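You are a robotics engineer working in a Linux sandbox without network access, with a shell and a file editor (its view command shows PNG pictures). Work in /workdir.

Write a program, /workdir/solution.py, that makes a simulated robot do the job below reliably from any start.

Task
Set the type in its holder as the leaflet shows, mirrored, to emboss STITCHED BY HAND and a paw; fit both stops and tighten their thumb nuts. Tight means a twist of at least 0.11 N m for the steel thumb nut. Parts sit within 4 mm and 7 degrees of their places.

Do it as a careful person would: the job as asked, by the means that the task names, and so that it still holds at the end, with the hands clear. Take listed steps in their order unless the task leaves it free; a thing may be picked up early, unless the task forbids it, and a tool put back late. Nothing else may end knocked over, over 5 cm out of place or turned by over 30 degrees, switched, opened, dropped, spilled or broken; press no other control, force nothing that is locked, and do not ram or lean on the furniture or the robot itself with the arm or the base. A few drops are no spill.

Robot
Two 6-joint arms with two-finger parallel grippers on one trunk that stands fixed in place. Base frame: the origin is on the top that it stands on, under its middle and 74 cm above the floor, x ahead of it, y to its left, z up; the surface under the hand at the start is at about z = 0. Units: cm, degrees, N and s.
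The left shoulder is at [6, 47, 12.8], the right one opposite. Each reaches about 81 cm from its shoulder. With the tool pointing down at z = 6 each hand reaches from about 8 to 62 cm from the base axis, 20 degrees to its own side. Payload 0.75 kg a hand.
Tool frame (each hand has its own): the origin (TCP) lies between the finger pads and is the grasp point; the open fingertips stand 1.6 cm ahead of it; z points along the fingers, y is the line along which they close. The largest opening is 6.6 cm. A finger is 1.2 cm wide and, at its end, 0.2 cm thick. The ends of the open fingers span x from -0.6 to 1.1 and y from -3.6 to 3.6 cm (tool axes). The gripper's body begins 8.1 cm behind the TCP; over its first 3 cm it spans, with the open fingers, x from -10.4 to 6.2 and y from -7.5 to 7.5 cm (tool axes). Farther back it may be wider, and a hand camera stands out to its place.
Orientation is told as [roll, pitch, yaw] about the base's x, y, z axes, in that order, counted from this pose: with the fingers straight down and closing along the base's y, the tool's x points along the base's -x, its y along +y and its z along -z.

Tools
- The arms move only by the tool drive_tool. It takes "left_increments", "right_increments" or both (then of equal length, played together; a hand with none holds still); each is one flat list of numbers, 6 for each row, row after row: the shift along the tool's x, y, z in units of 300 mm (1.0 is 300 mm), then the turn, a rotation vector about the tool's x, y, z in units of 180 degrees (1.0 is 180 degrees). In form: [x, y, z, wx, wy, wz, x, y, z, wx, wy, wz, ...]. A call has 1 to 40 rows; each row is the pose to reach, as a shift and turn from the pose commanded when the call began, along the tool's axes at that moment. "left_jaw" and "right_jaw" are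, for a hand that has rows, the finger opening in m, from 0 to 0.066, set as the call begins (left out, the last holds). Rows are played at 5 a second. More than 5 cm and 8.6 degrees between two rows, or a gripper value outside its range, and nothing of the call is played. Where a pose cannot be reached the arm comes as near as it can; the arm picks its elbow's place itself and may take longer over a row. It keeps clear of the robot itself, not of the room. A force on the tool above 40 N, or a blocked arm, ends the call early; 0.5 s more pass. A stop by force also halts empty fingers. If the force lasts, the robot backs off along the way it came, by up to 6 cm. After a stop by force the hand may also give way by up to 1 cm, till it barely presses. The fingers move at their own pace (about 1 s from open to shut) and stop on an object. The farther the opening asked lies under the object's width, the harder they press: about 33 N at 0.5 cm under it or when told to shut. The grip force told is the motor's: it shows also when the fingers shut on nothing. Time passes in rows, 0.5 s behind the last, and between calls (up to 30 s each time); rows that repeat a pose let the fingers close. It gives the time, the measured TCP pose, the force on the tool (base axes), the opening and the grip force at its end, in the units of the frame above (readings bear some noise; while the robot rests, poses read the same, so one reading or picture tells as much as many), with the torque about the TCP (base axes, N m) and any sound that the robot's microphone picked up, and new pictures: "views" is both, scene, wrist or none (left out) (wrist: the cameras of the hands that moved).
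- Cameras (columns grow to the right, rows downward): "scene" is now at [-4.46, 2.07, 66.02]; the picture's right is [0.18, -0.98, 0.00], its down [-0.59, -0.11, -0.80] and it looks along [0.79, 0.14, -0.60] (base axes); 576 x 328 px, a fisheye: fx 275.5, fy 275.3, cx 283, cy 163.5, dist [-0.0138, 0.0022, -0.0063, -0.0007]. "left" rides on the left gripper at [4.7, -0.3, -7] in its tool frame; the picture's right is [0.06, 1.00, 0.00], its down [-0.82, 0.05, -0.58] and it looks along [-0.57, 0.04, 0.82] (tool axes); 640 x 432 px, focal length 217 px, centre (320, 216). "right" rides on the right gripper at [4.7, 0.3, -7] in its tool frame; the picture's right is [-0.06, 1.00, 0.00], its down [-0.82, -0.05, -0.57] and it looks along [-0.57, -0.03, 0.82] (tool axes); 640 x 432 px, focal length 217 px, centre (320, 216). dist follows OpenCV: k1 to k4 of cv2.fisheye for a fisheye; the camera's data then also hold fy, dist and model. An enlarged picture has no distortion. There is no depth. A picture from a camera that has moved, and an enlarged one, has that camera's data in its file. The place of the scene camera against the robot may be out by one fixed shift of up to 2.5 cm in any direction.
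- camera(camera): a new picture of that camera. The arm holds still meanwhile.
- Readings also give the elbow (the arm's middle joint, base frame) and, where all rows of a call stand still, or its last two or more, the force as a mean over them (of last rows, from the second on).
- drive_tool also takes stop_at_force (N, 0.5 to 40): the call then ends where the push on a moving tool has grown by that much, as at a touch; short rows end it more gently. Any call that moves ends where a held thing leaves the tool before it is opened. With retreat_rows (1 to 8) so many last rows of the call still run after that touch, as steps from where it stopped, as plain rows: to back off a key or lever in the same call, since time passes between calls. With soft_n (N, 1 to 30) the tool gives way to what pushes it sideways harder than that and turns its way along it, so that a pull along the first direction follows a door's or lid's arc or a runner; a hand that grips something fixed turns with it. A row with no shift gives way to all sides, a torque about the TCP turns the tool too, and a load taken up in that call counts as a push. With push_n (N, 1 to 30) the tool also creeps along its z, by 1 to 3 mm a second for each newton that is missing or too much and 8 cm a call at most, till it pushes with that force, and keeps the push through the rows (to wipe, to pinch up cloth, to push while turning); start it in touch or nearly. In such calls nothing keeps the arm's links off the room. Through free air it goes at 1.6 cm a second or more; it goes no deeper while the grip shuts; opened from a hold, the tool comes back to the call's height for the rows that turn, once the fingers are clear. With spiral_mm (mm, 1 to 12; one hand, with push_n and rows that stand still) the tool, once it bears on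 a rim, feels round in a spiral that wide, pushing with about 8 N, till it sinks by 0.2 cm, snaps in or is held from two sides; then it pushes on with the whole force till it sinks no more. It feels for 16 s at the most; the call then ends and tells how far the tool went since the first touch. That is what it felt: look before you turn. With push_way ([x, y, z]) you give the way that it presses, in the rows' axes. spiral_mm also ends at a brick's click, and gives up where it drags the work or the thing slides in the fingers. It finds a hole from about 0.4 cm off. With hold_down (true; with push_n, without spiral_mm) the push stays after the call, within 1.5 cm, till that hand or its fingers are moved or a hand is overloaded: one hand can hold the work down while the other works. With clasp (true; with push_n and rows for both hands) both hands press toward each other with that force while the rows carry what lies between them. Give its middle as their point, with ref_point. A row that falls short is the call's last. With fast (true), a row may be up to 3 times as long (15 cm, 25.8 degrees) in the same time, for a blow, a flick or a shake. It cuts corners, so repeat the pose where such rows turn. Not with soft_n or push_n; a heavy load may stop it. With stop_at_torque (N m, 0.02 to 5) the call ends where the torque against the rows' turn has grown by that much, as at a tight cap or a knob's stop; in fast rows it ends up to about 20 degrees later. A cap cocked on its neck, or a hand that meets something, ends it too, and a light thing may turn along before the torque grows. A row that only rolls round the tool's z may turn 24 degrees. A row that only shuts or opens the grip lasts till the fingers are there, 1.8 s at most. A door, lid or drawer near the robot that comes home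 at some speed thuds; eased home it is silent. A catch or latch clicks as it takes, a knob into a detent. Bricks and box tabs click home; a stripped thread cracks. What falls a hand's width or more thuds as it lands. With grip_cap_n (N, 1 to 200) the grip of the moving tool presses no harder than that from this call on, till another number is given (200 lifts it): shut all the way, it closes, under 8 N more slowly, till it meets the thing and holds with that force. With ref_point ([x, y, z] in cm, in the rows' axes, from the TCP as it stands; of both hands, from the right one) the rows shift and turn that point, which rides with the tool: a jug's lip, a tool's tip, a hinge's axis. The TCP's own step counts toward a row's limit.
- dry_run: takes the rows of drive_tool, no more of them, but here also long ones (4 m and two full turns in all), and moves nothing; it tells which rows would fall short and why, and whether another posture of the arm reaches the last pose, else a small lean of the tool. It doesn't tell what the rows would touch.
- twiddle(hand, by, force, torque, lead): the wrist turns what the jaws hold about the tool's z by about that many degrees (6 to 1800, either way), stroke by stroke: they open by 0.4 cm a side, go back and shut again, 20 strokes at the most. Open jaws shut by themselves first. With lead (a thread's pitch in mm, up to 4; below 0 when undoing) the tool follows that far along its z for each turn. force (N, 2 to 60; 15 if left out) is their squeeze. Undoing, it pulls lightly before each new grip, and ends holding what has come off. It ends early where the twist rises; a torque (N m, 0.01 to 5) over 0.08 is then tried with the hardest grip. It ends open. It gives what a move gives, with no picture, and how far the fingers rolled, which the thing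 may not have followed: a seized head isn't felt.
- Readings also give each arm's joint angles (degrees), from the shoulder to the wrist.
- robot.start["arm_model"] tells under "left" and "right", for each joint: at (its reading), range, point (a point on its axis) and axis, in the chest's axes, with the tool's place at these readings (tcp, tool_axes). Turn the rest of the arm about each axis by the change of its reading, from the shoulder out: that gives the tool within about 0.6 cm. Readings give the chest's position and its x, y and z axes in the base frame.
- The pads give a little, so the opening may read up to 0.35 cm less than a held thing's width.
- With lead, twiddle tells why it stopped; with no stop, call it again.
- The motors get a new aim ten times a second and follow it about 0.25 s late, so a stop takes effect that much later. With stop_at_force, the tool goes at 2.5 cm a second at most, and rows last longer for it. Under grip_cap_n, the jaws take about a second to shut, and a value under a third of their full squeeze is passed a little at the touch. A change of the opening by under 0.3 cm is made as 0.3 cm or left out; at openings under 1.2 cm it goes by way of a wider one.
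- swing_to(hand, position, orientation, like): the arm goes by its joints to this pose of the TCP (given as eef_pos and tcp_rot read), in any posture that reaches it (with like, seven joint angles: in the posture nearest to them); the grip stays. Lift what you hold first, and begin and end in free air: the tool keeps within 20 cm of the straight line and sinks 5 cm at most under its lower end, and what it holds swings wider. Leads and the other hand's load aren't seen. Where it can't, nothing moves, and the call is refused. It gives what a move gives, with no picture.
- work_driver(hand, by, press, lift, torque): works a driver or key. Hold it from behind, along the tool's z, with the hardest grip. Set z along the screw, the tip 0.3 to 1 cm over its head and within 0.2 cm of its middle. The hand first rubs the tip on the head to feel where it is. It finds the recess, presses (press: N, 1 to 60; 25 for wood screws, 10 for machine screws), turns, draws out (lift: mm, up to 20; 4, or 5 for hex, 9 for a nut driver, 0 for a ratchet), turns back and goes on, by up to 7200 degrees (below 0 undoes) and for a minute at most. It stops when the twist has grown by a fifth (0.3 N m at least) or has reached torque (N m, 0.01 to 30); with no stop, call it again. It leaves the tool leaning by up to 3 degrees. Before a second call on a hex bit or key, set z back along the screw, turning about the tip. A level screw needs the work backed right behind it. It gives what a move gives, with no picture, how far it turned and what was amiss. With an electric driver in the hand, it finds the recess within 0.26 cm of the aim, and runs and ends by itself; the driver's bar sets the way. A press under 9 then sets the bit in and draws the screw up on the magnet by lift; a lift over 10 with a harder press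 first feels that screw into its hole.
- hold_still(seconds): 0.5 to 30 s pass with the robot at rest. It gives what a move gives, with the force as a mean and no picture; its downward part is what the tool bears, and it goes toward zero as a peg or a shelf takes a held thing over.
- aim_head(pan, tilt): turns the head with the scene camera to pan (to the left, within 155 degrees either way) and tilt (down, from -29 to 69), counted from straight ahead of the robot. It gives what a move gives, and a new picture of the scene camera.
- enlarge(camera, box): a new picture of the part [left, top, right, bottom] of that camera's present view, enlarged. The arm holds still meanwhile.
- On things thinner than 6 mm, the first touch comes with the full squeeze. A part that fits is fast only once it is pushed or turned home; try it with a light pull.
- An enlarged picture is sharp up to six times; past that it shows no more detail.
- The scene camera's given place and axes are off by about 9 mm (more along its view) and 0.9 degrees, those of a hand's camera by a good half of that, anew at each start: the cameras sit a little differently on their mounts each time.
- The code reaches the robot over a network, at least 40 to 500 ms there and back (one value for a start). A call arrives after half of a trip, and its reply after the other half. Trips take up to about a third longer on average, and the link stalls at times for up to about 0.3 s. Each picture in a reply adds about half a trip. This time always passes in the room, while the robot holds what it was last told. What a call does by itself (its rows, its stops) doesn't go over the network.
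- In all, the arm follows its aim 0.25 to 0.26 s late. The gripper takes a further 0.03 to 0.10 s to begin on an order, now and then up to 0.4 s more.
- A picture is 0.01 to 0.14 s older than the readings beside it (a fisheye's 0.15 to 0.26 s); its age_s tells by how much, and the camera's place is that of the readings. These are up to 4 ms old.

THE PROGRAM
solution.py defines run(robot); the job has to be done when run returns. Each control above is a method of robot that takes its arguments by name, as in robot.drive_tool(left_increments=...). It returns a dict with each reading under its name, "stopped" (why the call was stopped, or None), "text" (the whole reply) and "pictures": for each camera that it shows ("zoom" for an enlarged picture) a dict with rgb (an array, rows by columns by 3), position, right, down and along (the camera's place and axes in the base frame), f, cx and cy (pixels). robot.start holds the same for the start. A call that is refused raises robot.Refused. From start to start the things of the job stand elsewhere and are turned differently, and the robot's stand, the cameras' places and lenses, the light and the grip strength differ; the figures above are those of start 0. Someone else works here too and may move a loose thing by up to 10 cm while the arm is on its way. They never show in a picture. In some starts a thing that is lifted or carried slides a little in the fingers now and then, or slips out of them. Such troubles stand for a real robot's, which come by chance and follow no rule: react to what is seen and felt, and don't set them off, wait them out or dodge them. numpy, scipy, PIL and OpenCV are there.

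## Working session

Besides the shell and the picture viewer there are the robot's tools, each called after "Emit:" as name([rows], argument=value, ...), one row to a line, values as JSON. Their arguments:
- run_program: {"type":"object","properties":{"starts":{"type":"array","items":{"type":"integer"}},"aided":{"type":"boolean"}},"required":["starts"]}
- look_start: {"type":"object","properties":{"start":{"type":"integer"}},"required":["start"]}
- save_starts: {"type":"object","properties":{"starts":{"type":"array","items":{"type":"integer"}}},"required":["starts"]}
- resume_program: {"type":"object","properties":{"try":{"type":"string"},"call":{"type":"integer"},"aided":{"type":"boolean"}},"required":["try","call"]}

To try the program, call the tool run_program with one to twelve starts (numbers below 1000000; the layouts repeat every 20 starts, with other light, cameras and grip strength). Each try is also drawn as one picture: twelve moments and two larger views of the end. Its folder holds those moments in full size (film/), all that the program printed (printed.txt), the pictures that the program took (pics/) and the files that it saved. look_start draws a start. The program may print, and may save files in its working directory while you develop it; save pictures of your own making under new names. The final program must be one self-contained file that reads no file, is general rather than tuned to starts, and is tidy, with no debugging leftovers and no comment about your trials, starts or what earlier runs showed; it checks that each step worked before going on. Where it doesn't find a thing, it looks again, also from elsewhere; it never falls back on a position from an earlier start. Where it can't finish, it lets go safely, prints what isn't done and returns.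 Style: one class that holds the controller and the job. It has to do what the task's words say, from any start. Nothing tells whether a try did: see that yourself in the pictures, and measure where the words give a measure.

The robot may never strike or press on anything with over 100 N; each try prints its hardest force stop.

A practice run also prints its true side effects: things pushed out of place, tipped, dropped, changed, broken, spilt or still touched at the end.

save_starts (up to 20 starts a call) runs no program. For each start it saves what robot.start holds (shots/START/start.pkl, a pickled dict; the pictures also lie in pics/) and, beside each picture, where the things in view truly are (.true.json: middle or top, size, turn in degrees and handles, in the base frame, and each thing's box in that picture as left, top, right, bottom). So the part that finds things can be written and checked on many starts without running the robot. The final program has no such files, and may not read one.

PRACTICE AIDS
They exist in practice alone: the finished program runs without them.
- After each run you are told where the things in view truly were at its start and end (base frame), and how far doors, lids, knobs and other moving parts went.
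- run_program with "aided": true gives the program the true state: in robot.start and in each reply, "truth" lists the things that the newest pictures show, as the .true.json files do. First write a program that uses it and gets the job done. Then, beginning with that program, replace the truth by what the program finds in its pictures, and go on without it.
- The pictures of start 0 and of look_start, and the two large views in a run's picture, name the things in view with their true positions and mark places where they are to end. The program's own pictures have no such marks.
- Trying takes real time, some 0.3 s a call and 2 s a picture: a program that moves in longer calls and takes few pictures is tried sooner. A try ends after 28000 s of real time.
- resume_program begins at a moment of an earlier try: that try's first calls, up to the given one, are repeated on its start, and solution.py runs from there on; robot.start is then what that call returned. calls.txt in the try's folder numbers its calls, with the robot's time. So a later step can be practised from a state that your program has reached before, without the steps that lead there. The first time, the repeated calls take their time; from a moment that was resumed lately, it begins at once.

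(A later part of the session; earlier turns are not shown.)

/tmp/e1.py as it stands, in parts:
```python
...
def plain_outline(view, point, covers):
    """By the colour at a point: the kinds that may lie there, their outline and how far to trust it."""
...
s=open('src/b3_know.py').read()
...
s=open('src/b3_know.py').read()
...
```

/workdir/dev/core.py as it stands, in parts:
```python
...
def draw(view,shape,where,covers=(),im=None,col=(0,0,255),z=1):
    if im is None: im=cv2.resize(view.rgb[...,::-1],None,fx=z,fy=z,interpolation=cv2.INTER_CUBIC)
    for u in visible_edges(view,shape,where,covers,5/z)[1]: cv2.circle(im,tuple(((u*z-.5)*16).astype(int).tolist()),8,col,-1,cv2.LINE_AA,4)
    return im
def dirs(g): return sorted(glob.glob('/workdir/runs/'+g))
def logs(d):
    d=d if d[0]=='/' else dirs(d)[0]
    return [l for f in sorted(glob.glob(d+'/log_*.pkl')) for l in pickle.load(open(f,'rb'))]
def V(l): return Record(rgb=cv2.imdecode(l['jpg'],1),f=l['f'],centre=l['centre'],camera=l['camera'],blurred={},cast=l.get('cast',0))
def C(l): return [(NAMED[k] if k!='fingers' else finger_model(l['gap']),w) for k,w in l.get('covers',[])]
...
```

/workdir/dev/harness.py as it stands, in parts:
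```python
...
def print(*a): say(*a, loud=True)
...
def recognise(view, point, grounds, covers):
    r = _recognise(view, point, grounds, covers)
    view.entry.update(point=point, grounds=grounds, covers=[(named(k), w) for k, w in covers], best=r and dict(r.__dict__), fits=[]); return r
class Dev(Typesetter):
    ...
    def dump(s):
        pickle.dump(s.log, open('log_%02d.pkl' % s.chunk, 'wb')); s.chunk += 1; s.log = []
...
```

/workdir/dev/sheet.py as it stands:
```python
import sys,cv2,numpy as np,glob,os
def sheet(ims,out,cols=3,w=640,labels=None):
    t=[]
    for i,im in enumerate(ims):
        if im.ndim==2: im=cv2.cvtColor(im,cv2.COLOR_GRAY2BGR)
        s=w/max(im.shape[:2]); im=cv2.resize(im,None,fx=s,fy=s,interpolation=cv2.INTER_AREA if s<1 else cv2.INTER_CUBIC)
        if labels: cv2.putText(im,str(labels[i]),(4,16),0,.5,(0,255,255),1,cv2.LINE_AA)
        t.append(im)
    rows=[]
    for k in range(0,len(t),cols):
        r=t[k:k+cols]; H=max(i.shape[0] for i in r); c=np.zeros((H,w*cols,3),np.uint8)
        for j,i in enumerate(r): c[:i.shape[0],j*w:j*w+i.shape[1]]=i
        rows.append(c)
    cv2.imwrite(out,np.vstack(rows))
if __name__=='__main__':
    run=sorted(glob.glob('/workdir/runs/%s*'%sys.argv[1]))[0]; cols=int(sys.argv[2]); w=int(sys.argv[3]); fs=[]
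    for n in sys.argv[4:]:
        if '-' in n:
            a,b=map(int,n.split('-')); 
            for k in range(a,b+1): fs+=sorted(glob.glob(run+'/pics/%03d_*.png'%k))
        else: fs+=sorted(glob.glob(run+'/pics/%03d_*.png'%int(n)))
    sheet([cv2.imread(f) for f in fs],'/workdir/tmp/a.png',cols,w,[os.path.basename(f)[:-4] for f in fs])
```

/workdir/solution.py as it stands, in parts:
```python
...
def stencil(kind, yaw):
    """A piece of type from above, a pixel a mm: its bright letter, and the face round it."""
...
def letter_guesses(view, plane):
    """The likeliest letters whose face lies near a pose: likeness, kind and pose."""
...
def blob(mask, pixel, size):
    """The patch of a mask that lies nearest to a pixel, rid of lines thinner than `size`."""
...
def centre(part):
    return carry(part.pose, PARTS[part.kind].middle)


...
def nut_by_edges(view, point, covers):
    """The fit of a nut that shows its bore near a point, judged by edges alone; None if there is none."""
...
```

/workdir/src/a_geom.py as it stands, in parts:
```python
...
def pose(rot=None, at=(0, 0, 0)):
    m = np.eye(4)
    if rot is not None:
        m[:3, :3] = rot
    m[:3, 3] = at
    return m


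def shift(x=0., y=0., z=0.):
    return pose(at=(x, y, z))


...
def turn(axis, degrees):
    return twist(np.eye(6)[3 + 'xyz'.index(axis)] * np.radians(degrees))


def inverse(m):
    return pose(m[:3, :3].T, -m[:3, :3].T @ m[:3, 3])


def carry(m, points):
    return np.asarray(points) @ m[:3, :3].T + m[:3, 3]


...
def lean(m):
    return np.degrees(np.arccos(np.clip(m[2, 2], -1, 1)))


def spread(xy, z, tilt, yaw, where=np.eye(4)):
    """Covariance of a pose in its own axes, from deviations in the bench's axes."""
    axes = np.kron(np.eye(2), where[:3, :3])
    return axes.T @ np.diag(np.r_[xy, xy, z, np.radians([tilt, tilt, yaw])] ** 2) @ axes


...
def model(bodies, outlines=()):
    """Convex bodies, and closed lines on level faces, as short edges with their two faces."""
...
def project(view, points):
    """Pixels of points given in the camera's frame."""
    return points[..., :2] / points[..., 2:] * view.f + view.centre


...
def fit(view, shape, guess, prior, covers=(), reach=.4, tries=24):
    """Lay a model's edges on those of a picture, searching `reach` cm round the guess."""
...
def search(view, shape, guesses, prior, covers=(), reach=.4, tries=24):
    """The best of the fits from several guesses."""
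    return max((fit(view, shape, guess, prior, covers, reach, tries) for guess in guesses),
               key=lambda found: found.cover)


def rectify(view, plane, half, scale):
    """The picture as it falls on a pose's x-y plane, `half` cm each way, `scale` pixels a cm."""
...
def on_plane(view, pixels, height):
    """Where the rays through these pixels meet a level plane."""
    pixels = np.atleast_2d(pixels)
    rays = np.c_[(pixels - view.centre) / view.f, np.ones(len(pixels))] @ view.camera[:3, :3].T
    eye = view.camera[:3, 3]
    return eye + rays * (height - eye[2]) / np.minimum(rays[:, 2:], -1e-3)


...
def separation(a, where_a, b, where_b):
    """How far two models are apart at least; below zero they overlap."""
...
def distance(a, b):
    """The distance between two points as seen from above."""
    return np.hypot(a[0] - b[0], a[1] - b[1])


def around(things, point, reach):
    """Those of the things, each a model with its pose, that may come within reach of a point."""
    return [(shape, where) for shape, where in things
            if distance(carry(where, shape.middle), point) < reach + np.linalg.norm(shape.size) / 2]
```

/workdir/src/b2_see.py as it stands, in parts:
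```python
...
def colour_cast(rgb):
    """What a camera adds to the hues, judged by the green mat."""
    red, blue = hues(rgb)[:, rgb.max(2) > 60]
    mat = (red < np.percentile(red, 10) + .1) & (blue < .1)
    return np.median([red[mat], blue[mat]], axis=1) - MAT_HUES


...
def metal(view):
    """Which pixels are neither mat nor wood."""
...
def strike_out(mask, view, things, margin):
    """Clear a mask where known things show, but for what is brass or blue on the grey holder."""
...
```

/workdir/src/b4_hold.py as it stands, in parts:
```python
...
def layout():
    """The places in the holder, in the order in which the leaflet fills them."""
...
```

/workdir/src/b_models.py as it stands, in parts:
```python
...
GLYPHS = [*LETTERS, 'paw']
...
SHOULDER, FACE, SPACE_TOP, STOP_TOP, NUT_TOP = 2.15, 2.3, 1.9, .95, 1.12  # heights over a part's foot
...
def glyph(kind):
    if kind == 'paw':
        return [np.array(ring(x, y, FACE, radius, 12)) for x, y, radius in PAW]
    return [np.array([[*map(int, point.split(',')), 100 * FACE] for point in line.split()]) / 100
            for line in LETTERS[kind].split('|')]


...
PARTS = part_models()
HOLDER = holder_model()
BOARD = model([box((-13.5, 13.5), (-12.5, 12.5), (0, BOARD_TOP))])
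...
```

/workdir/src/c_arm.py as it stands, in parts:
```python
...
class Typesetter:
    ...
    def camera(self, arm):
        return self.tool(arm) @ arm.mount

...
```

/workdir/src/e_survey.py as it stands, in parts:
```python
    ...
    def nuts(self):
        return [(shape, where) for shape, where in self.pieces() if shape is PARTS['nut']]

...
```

View /workdir/tmp/a.png

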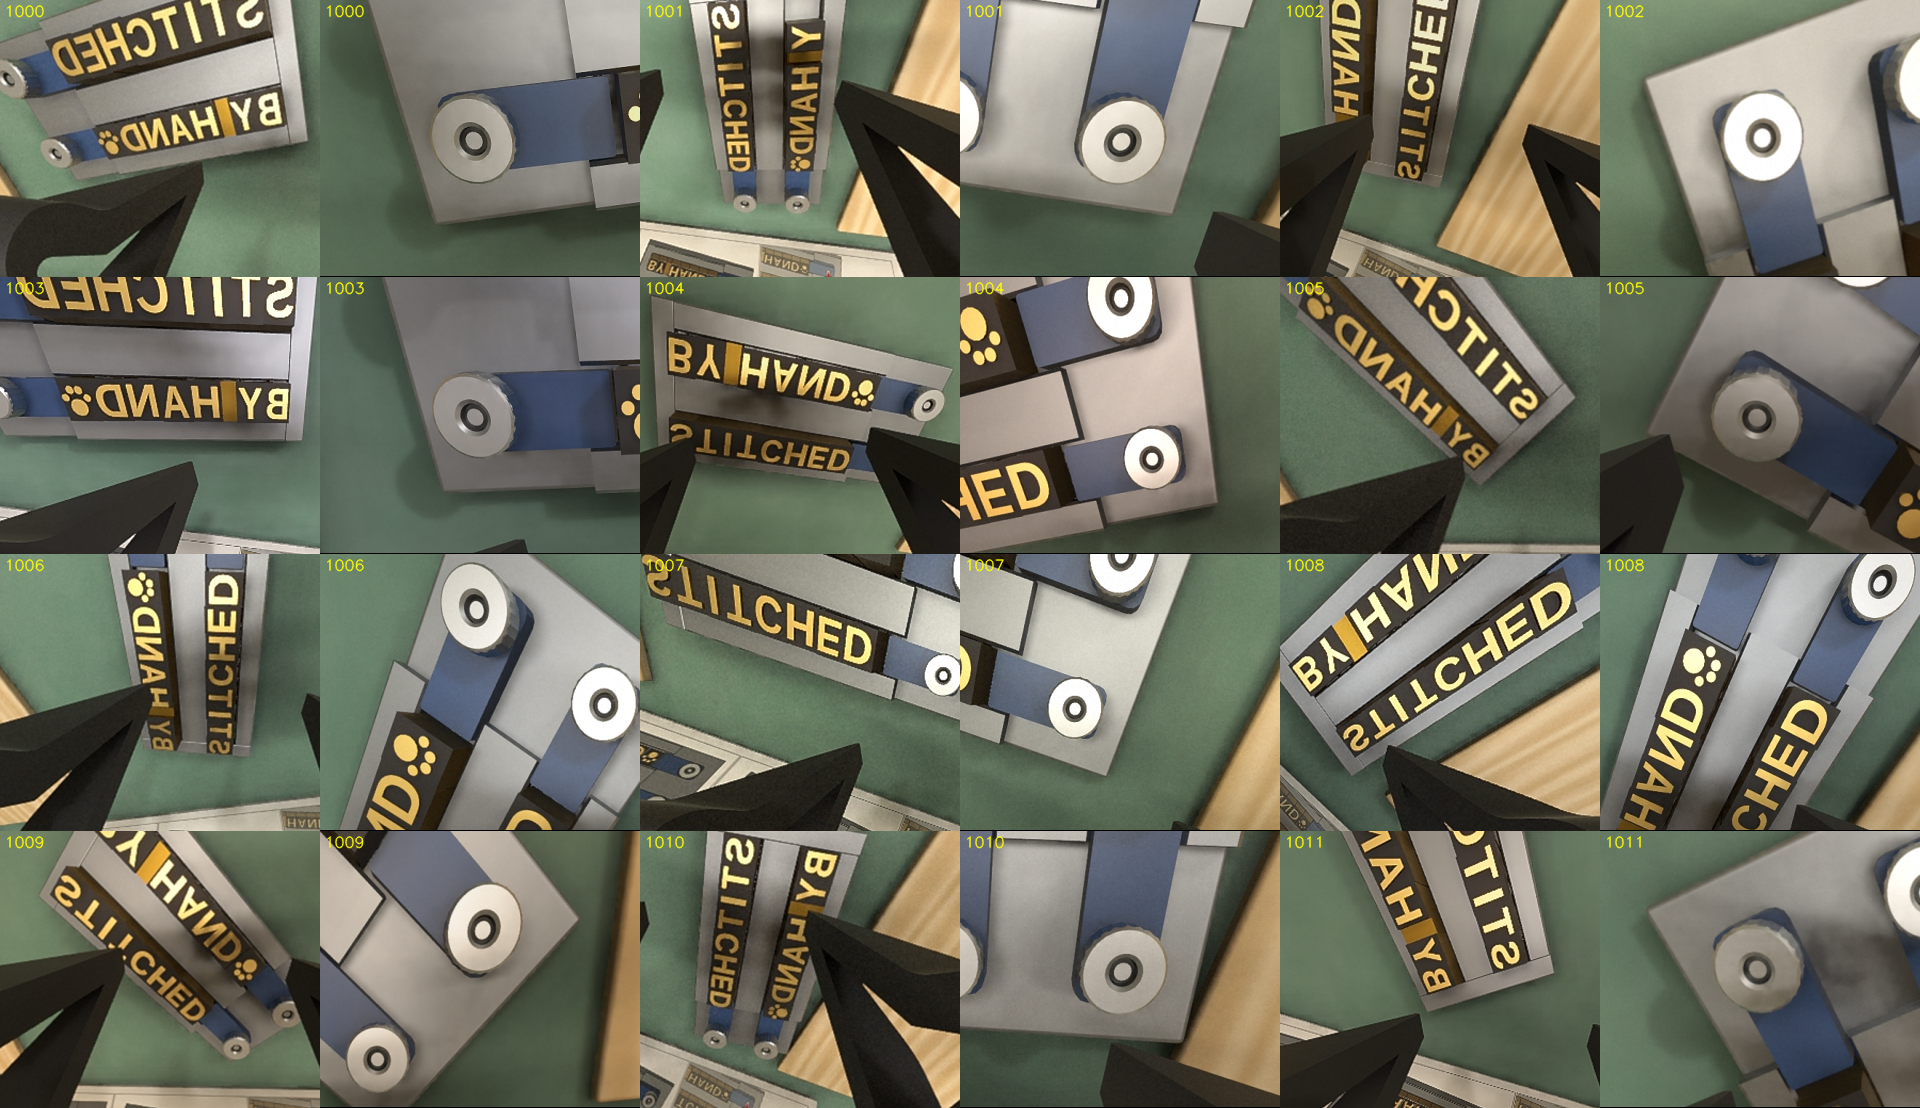

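```bash
cd /workdir && mkdir -p tmp/k1001 && for n in 1515 1516 1533 1534 1535 1536 1538 1539 1541 1542 1543 1550 1551 1553 1554 1556 1557 1558 1643 1644 1713 2020 2021 2022 2023; do cp runs/026_start1001/pics/${n}_* tmp/k1001/; done; python dev/sheet.py 026_start1001 7 270 1716-1800; cat > dev/t1001.py <<'E'
from core import *
import json
def view(n,d='/workdir/tmp/k1001'):
    f=glob.glob(d+'/%d_*.png'%n)[0]; j=json.load(open(f[:-3]+'json'))
    R=Rotation.from_matrix(np.c_[j['right'],j['down'],j['along']]).as_matrix()
    return Record(rgb=cv2.imread(f)[...,::-1].copy(),f=j['f'],centre=np.array([j['cx'],j['cy']]),camera=pose(R,j['position']),blurred={},cast=np.zeros(2))
places=layout()
LET=model(HOLDER.bodies,[(carry(p.pose,line),1) for p in places if p.kind in GLYPHS for line in glyph(p.kind)])
def fixed(n,m):
    w=view(m); H=shift(33.9,8.8)@turn('z',-172)
    f=search(w,LET,[shift(x,y)@H for x in(-1,0,1) for y in (-2,-1,0,1,2)],spread(1.,1.,3,4),(),1.5,150)
    v=view(n); v.camera=H@inverse(f.pose)@v.camera; v.cast=colour_cast(w.rgb[:216]); return v,H,f.cover
if __name__=='__main__':
    ims=[]
    for n,m in ((1550,1551),(1553,1554),(1556,1558),(1643,1644)):
        v,H,c=fixed(n,m); point=on_plane(v,np.array([320,216]),1.4)[0]
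        pcs=[(PARTS[p.kind],H@p.pose) for p in places[:18]]
        cov=around([(s,w) for s,w in pcs if distance(carry(w,s.middle),point)>.8]+[(HOLDER,H)],point,4)
        r=recognise(v,point,[0,.8],cov)
        print(n,round(c,2),carry(inverse(H),point),r and (r.kind,round(r.score,2),r.rests,carry(inverse(H),centre(r)),round(lean(r.pose)),round(separation(PARTS[r.kind],r.pose,HOLDER,H),2)))
        ims.append(draw(v,PARTS[r.kind],r.pose) if r else v.rgb[...,::-1])
    sheet(ims,'/workdir/tmp/b.png',2,640)
E
python dev/t1001.py
```

```text
1550 0.76 [8.87 3.81 1.4 ] ('B', np.float64(0.21), True, array([8.33, 3.86, 0.8 ]), 0, np.float64(-1.08))
1553 0.78 [ 8.6  -1.43  1.4 ] None
1556 0.73 [ 7.77 -1.76  1.4 ] ('B', np.float64(1.0), True, array([ 7.44, -2.17,  1.93]), 0, np.float64(-0.01))
1643 0.74 [ 7.7  -1.82  1.4 ] ('B', np.float64(0.98), True, array([ 7.45, -2.13,  1.93]), 0, np.float64(-0.04))
```

View /workdir/tmp/b.png

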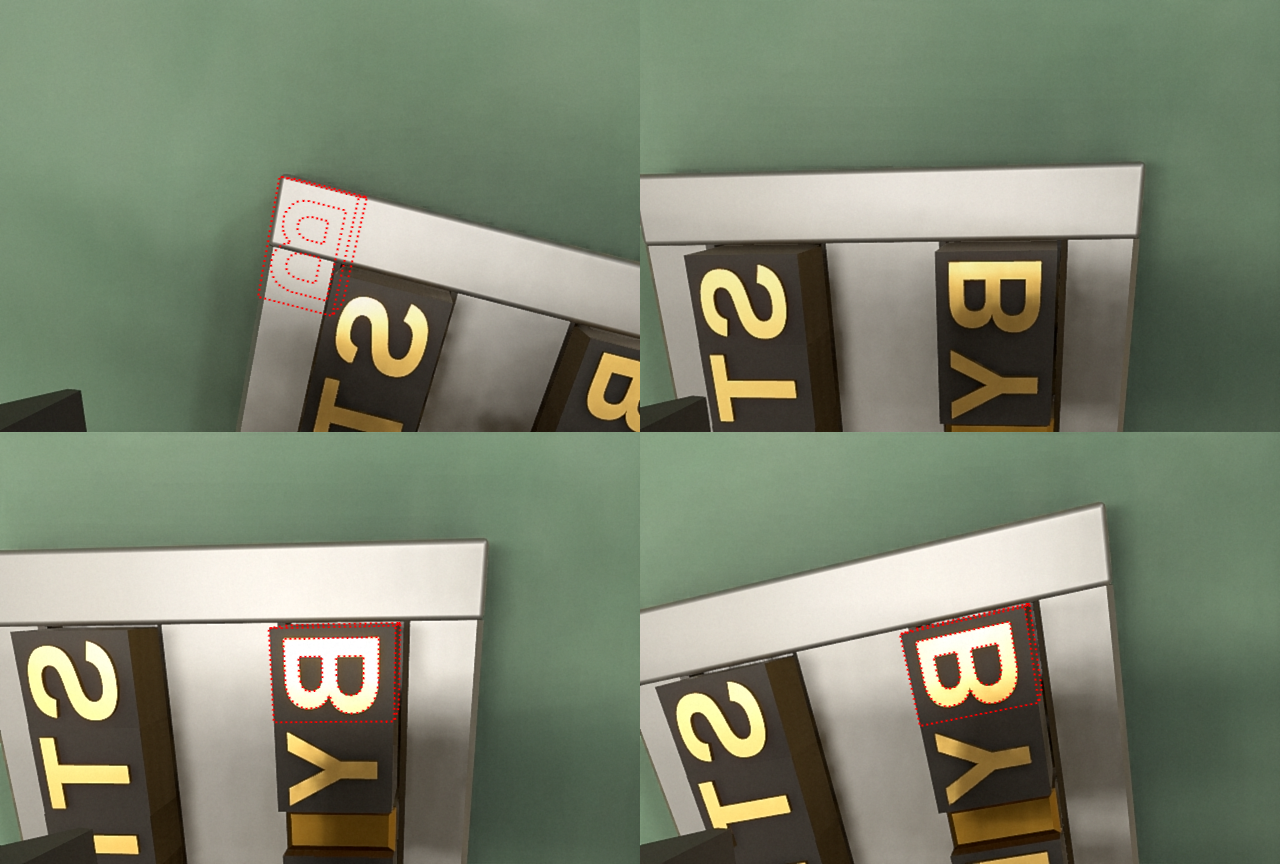

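```bash
cd /workdir && cat > dev/tink.py <<'E'
from core import *
import t1001
def ink(v,kind,where):
    flat=cv2.GaussianBlur(rectify(v,where@shift(z=FACE),(1.35,1.35),10)[...,0].astype(np.float32),(0,0),.6).ravel()
    i,face=stencil(kind,0)
    return flat@i/np.sqrt((flat**2@face-(flat@face)**2+25)*(face>0).sum())
rows=[]
for d in dirs('02[45]_*'):
    for l in logs(d):
        if l['tag']=='see_fitted' and l['fits'] and l['fits'][-1][0] in GLYPHS:
            k,g,p,c=l['fits'][-1]; v=V(l)
            rows.append((ink(v,k,p),c,d[-12:],l['n'],k,max(ink(v,o,p) for o in GLYPHS if o!=k)))
rows.sort(); good=[r for r in rows if r[1]>.43]
print(len(rows),len(good),np.percentile([r[0] for r in good],[0,.5,1,2,5,25,50]))
for r in good[:22]: print('%.2f c%.2f %s %d %s other %.2f'%r)
print('other',np.percentile([r[5] for r in good],[50,90,99,100]))
v,H,c=t1001.fixed(2021,2020); pl=layout()[8]
f=fit(v,PARTS['B'],H@pl.pose,spread(.2,.1,1.5,2),[(HOLDER,H),(PARTS['Y'],H@layout()[9].pose)],.5,60); print('empty',c,f.cover,ink(v,'B',f.pose))
E
python dev/tink.py
```

```text
2010 1979 [-0.36 -0.33  0.16  0.55  0.9   0.97  0.98]
-0.36 c0.87 025_start122 803 A other 0.17
-0.35 c0.45 024_start103 1435 I other 0.58
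-0.35 c0.44 024_start103 1015 I other 0.60
-0.34 c0.44 025_start128 1604 I other 0.59
-0.34 c0.43 024_start103 1255 I other 0.57
-0.34 c0.55 024_start108 1789 I other 0.32
-0.34 c0.50 024_start108 1451 I other 0.33
-0.34 c0.45 025_start128 1444 I other 0.59
-0.34 c0.43 024_start103 1552 I other 0.61
-0.33 c0.55 025_start124 831 I other 0.57
-0.33 c0.44 024_start111 556 I other 0.58
-0.33 c0.55 024_start106 733 I other 0.35
-0.33 c0.58 024_start103 708 I other 0.60
-0.32 c0.54 025_start121 925 I other 0.36
-0.14 c0.61 024_start108 1475 A other 0.32
-0.07 c0.86 024_start106 1261 H other -0.00
-0.00 c0.86 024_start108 1667 H other -0.00
0.06 c0.51 024_start108 792 C other 0.16
0.11 c0.56 024_start117 1432 N other 0.23
0.13 c0.53 024_start108 2256 A other 0.41
0.17 c0.68 024_start101 1862 B other 0.31
0.18 c0.69 025_start139 777 C other 0.26
other [0.75 0.81 0.84 0.88]
empty 0.6508338210282809 0.43813088458419214 0.5025179595722427
```

```bash
cd /workdir && cat > dev/tnut.py <<'E'
from core import *
import t1001
ims=[]
for n,m in ((1533,1535),(1534,1535),(1536,1535),(1539,1535),(1541,1535),(1543,1535),(1713,1535),(1515,1535)):
    v=t1001.view(n); v.cast=colour_cast(t1001.view(1551).rgb[:216]); g=0 if n==1515 else .8
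    px={1533:(292,212),1534:(286,207),1536:(308,215),1539:(318,220),1541:(322,222),1543:(306,210),1713:(312,195),1515:(325,222)}[n]
    point=on_plane(v,np.array(px),g+1)[0]
    kinds,line,trust=plain_outline(v,point,[])
    r=recognise(v,point,[g],[]); t=time.time(); e=nut_by_edges(v,point,[]); 
    print(n,kinds,None if line is None else len(line),r and (r.kind,round(r.score,2),r.rests,centre(r),round(lean(r.pose))),e and (round(e.cover,2),round(lean(e.pose))),round(time.time()-t,1))
    im=draw(v,PARTS[r.kind],r.pose) if r else v.rgb[...,::-1].copy()
    if line is not None: cv2.polylines(im,[line.astype(np.int32)],True,(255,0,0))
    ims.append(im[100:330,170:470])
sheet(ims,'/workdir/tmp/b.png',4,450)
E
python dev/tnut.py
```

```text
1533 ['nut'] 150 ('nut', np.float64(0.46), True, array([ 39.67, -31.37,   1.71]), 90) None 2.9
1534 ['nut'] None None None 3.1
1536 ['nut'] 166 ('nut', np.float64(0.4), True, array([ 39.63, -31.58,   1.69]), 91) None 2.9
1539 ['nut'] 140 ('nut', np.float64(0.5), True, array([ 39.38, -32.14,   1.77]), 89) None 2.8
1541 ['nut'] 145 ('nut', np.float64(0.39), True, array([ 39.56, -31.56,   1.7 ]), 90) None 2.7
1543 ['nut'] 148 ('nut', np.float64(0.34), True, array([ 39.55, -31.71,   1.76]), 90) None 2.6
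1713 ['nut'] 161 ('nut', np.float64(0.58), True, array([ 39.43, -32.26,   1.56]), 91) None 2.0
1515 ['nut'] 200 ('nut', np.float64(0.56), True, array([ 47.88, -31.29,   0.92]), 90) None 2.8
```

View /workdir/tmp/b.png

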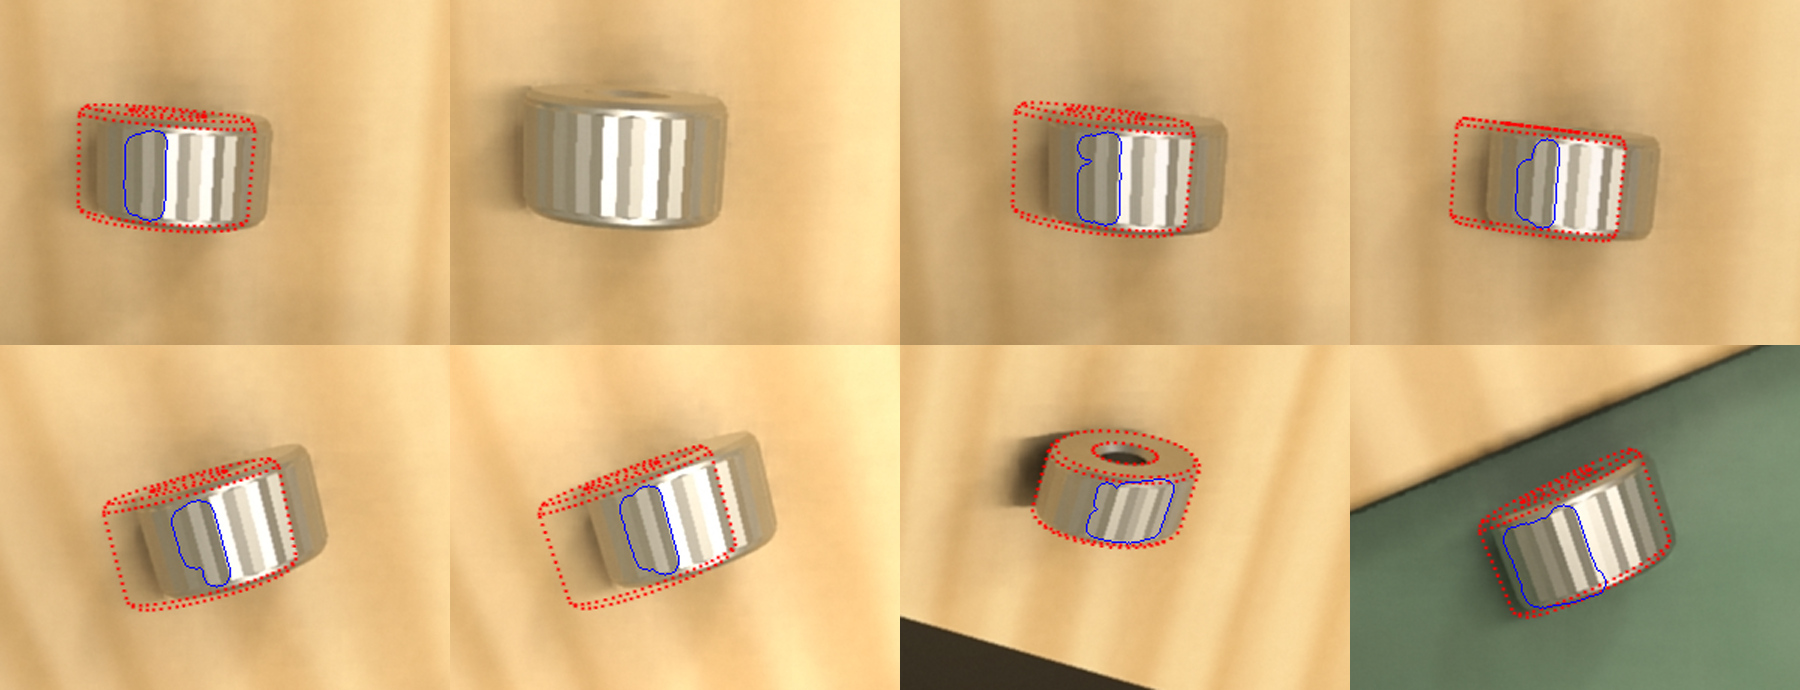

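```bash
cd /workdir && cat > dev/tink2.py <<'E'
from core import *
import t1001
def like(v,k,g):
    return max([l for l,kind,w in letter_guesses(v,g@shift(z=FACE)) if kind==k],default=0)
rows=[]
for d in dirs('02[45]_*'):
    for l in logs(d):
        if l['tag']=='see_fitted' and l['fits'] and l['fits'][-1][0] in GLYPHS:
            k,g,p,c=l['fits'][-1]; v=V(l)
            rows.append((like(v,k,p),c,d[-12:],l['n'],k,len(l['covers']),l['gap']))
rows.sort(); good=[r for r in rows if r[1]>.43]
print(len(rows),len(good),np.percentile([r[0] for r in good],[0,.5,1,2,5,25,50]))
for r in good[:40]: print('%.2f c%.2f %s %d %s %d gap %.1f'%r)
print('leave',np.percentile([r[0] for r in good if r[6]<5],[0,1,5,50]))
v,H,c=t1001.fixed(2021,2020); pl=layout()[8]
print('empty',[(round(a,2),b) for a,b,_ in letter_guesses(v,H@pl.pose@shift(z=FACE))])
E
python dev/tink2.py
```

```text
2010 1979 [0.   0.   0.33 0.87 0.94 0.97 0.98]
0.00 c0.50 024_start108 2236 C 16 gap 6.5
0.00 c0.51 024_start108 792 C 13 gap 6.6
0.00 c0.56 024_start108 989 C 16 gap 6.6
0.00 c0.56 025_start139 796 A 15 gap 6.6
0.00 c0.56 024_start117 1432 N 15 gap 6.6
0.00 c0.57 025_start128 3417 E 13 gap 6.6
0.00 c0.58 025_start128 1776 N 14 gap 6.6
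0.00 c0.58 025_start128 3772 N 14 gap 6.6
0.00 c0.59 025_start139 1304 A 15 gap 6.6
0.00 c0.61 024_start108 1665 C 16 gap 6.6
0.00 c0.62 024_start103 935 H 13 gap 6.6
0.00 c0.62 024_start103 2067 H 14 gap 6.6
0.00 c0.64 024_start108 1813 A 15 gap 6.5
0.00 c0.68 024_start101 1862 B 10 gap 6.6
0.00 c0.69 024_start110 1363 B 11 gap 6.6
0.00 c0.69 025_start139 720 A 15 gap 6.6
0.00 c0.69 025_start139 777 C 16 gap 6.6
0.00 c0.79 025_start122 1364 paw 12 gap 6.6
0.00 c0.79 024_start106 756 A 15 gap 6.6
0.00 c0.88 025_start122 785 C 16 gap 6.6
0.42 c0.86 024_start108 1667 H 15 gap 6.6
0.44 c0.86 024_start106 1261 H 15 gap 6.6
0.57 c0.56 025_start139 701 C 16 gap 6.6
0.58 c0.49 024_start108 1455 C 16 gap 6.5
0.59 c0.54 024_start108 1793 C 16 gap 6.5
0.60 c0.50 025_start122 1337 C 16 gap 6.6
0.64 c0.53 024_start108 2256 A 16 gap 6.5
0.64 c0.61 024_start108 1475 A 15 gap 6.5
0.64 c0.61 024_start108 1009 A 15 gap 6.6
0.66 c0.87 025_start122 803 A 15 gap 6.6
0.68 c0.72 024_start117 825 C 15 gap 6.6
0.72 c0.81 024_start106 1278 A 15 gap 6.6
0.74 c0.69 024_start103 2194 D 10 gap 6.6
0.77 c0.75 024_start111 1634 C 15 gap 6.6
0.80 c0.66 024_start106 1259 C 16 gap 6.6
0.81 c0.66 025_start128 1610 H 15 gap 6.6
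0.85 c0.65 025_start128 1910 H 15 gap 6.6
0.85 c0.58 024_start103 1765 E 12 gap 6.6
0.86 c0.82 024_start113 684 B 7 gap 6.6
0.87 c0.62 024_start103 2312 E 12 gap 6.6
leave [0.91 0.93 0.94 0.97]
empty [(np.float64(0.68), 'B'), (np.float64(0.6), 'S'), (np.float64(0.59), 'H')]
```

```bash
cd /workdir && cat > dev/mknut.py <<'E'
from core import *
import t1001
S=[]
for d in dirs('02[2-5]_*'):
    for l in logs(d):
        if l['tag']=='examine' and 'point' in l:
            b=l.get('best')
            if b is None or b['kind']=='nut' or b['score']<.6:
                v=V(l); cov=[c for c in C(l) if c[0] is not BOARD]
                pt=on_plane(v,project(v,carry(inverse(v.camera),l['point'])),np.mean(l['grounds'])+1)[0]
                if plain_outline(v,pt,cov)[0]==['nut']: S.append({**l,'run':d[-12:]})
for n,px in {1533:(292,212),1534:(286,207),1536:(308,215),1539:(318,220),1541:(322,222),1543:(306,210),1713:(312,195),1515:(325,222)}.items():
    v=t1001.view(n); g=0 if n==1515 else .8
    S.append(dict(run='1001',n=n,jpg=cv2.imencode('.png',v.rgb)[1],f=v.f,centre=v.centre,camera=v.camera,cast=colour_cast(t1001.view(1547 if 0 else 1516).rgb[:216]),point=on_plane(v,np.array(px),g+1)[0],grounds=[g],covers=[],best=None))
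pickle.dump(S,open('/workdir/tmp/nuts.pkl','wb')); print(len(S), sum(1 for l in S if l['best'] and l['best']['score']>.6))
E
python dev/mknut.py
```

```text
315 229
```

```bash
cd /workdir && cat > dev/tnut2.py <<'E'
from core import *
import core, multiprocessing as mp
cv2.setNumThreads(1)
S=pickle.load(open('/workdir/tmp/nuts.pkl','rb'))
old=core.plain_outline
def new(view, point, covers):
    kinds,line,trust=old(view,point,covers)
    if kinds!=['nut']: return kinds,line,trust
    pixel = project(view, carry(inverse(view.camera), point))
    size = .35 * view.f / np.linalg.norm(point - view.camera[:3, 3])
    mask=metal(view); strike_out(mask, view, covers, size / 4)
    mask=cv2.morphologyEx(cv2.medianBlur(mask,3),cv2.MORPH_CLOSE,cv2.getStructuringElement(cv2.MORPH_ELLIPSE,(int(1.2*size)|1,)*2))
    return kinds,blob(mask,pixel,size),trust
def job(i):
    l=S[i]; out=[]
    for f in (old,new):
        core.plain_outline=f; v=V(l); r=core.recognise(v,l['point'],l['grounds'],C(l))
        out.append(r and dict(kind=r.kind,score=r.score,pose=r.pose,rests=r.rests))
    return out
if __name__=='__main__':
    t=time.time()
    with mp.Pool(2) as p: R=p.map(job,range(len(S)))
    pickle.dump(R,open('/tmp/nutR.pkl','wb')); print(time.time()-t)
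E
OMP_NUM_THREADS=1 OPENBLAS_NUM_THREADS=1 python dev/tnut2.py; cat > dev/tnut3.py <<'E'
from core import *
S=pickle.load(open('/workdir/tmp/nuts.pkl','rb')); R=pickle.load(open('/tmp/nutR.pkl','rb'))
sc=np.array([[r['score'] if r else 0 for r in rr] for rr in R])
print((sc>.6).sum(0),(sc>.8).sum(0),sc.mean(0))
ims=[];lab=[]
for l,rr,s in zip(S,R,sc):
    moved=all(rr) and max(s)>.6 and (np.linalg.norm(carry(rr[0]['pose'],PARTS['nut'].middle)-carry(rr[1]['pose'],PARTS['nut'].middle))>.3 or abs(rr[0]['pose'][:3,2]@rr[1]['pose'][:3,2])<.97)
    if (s[0]>.6)!=(s[1]>.6) or moved or l['run']=='1001':
        v=V(l); im=v.rgb[...,::-1].copy()
        for r,c in zip(rr,((0,0,255),(255,0,0))):
            if r: draw(v,PARTS[r['kind']],r['pose'],im=im,col=c)
        x,y=project(v,carry(inverse(v.camera),l['point'])).astype(int); x=np.clip(x,130,510); y=np.clip(y,110,322)
        ims.append(im[y-110:y+110,x-130:x+130]); lab.append('%s/%d %.2f>%.2f'%(l['run'][-3:],l['n'],*s))
print(len(ims)); sheet(ims,'/workdir/tmp/b.png',7,260,lab)
E
python dev/tnut3.py
```

```text
163.00988268852234
[229 259] [201 223] [0.73 0.78]
34
```

View /workdir/tmp/b.png

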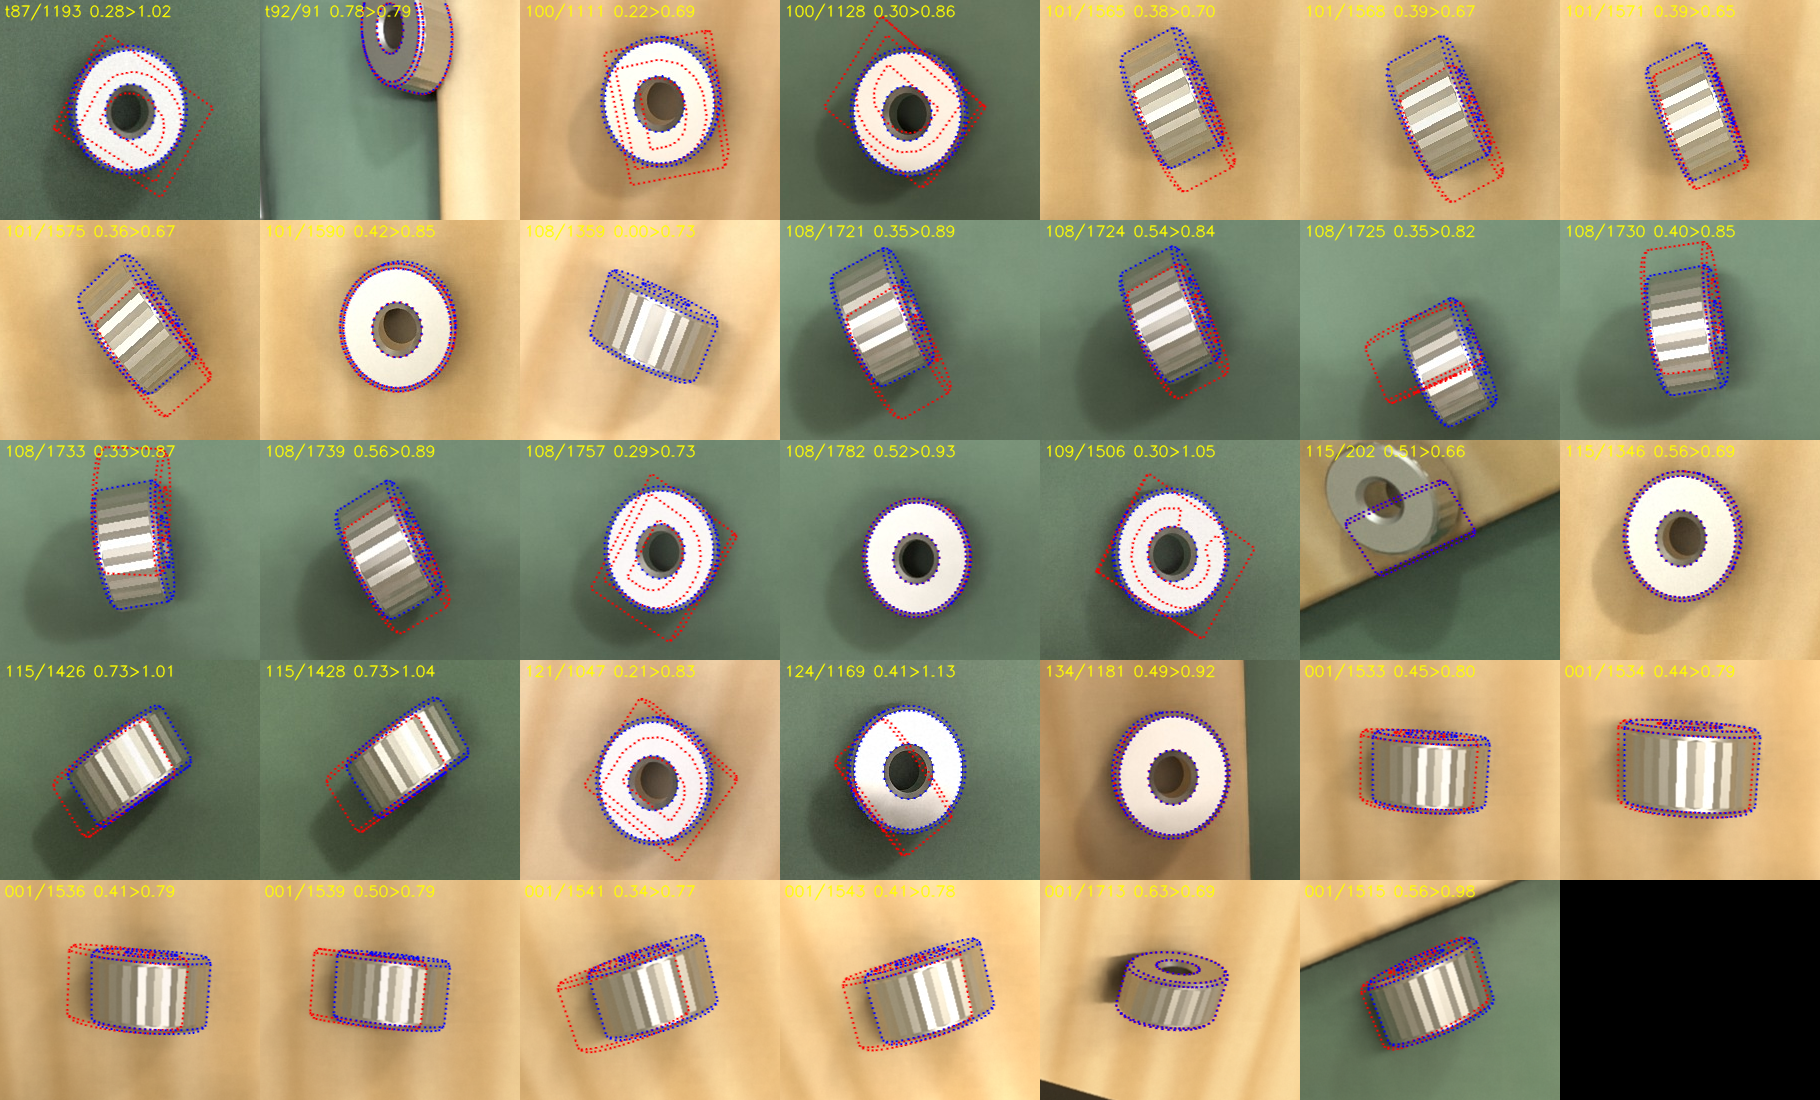

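```bash
cd /workdir && cat > dev/tnut4.py <<'E'
from core import *
S=pickle.load(open('/workdir/tmp/nuts.pkl','rb')); R=pickle.load(open('/tmp/nutR.pkl','rb'))
sc=np.array([[r['score'] if r else 0 for r in rr] for rr in R])
ims=[];lab=[]
for l,rr,s in zip(S,R,sc):
    if s[1]<=.6:
        v=V(l); im=v.rgb[...,::-1].copy()
        if rr[1]: draw(v,PARTS[rr[1]['kind']],rr[1]['pose'],im=im)
        x,y=project(v,carry(inverse(v.camera),l['point'])).astype(int); x=np.clip(x,130,510); y=np.clip(y,110,322)
        ims.append(im[y-110:y+110,x-130:x+130]); lab.append('%s/%d %.2f'%(l['run'][-3:],l['n'],s[1]))
print(len(ims)); sheet(ims,'/workdir/tmp/b.png',10,180,lab)
E
python dev/tnut4.py
```

```text
56
```

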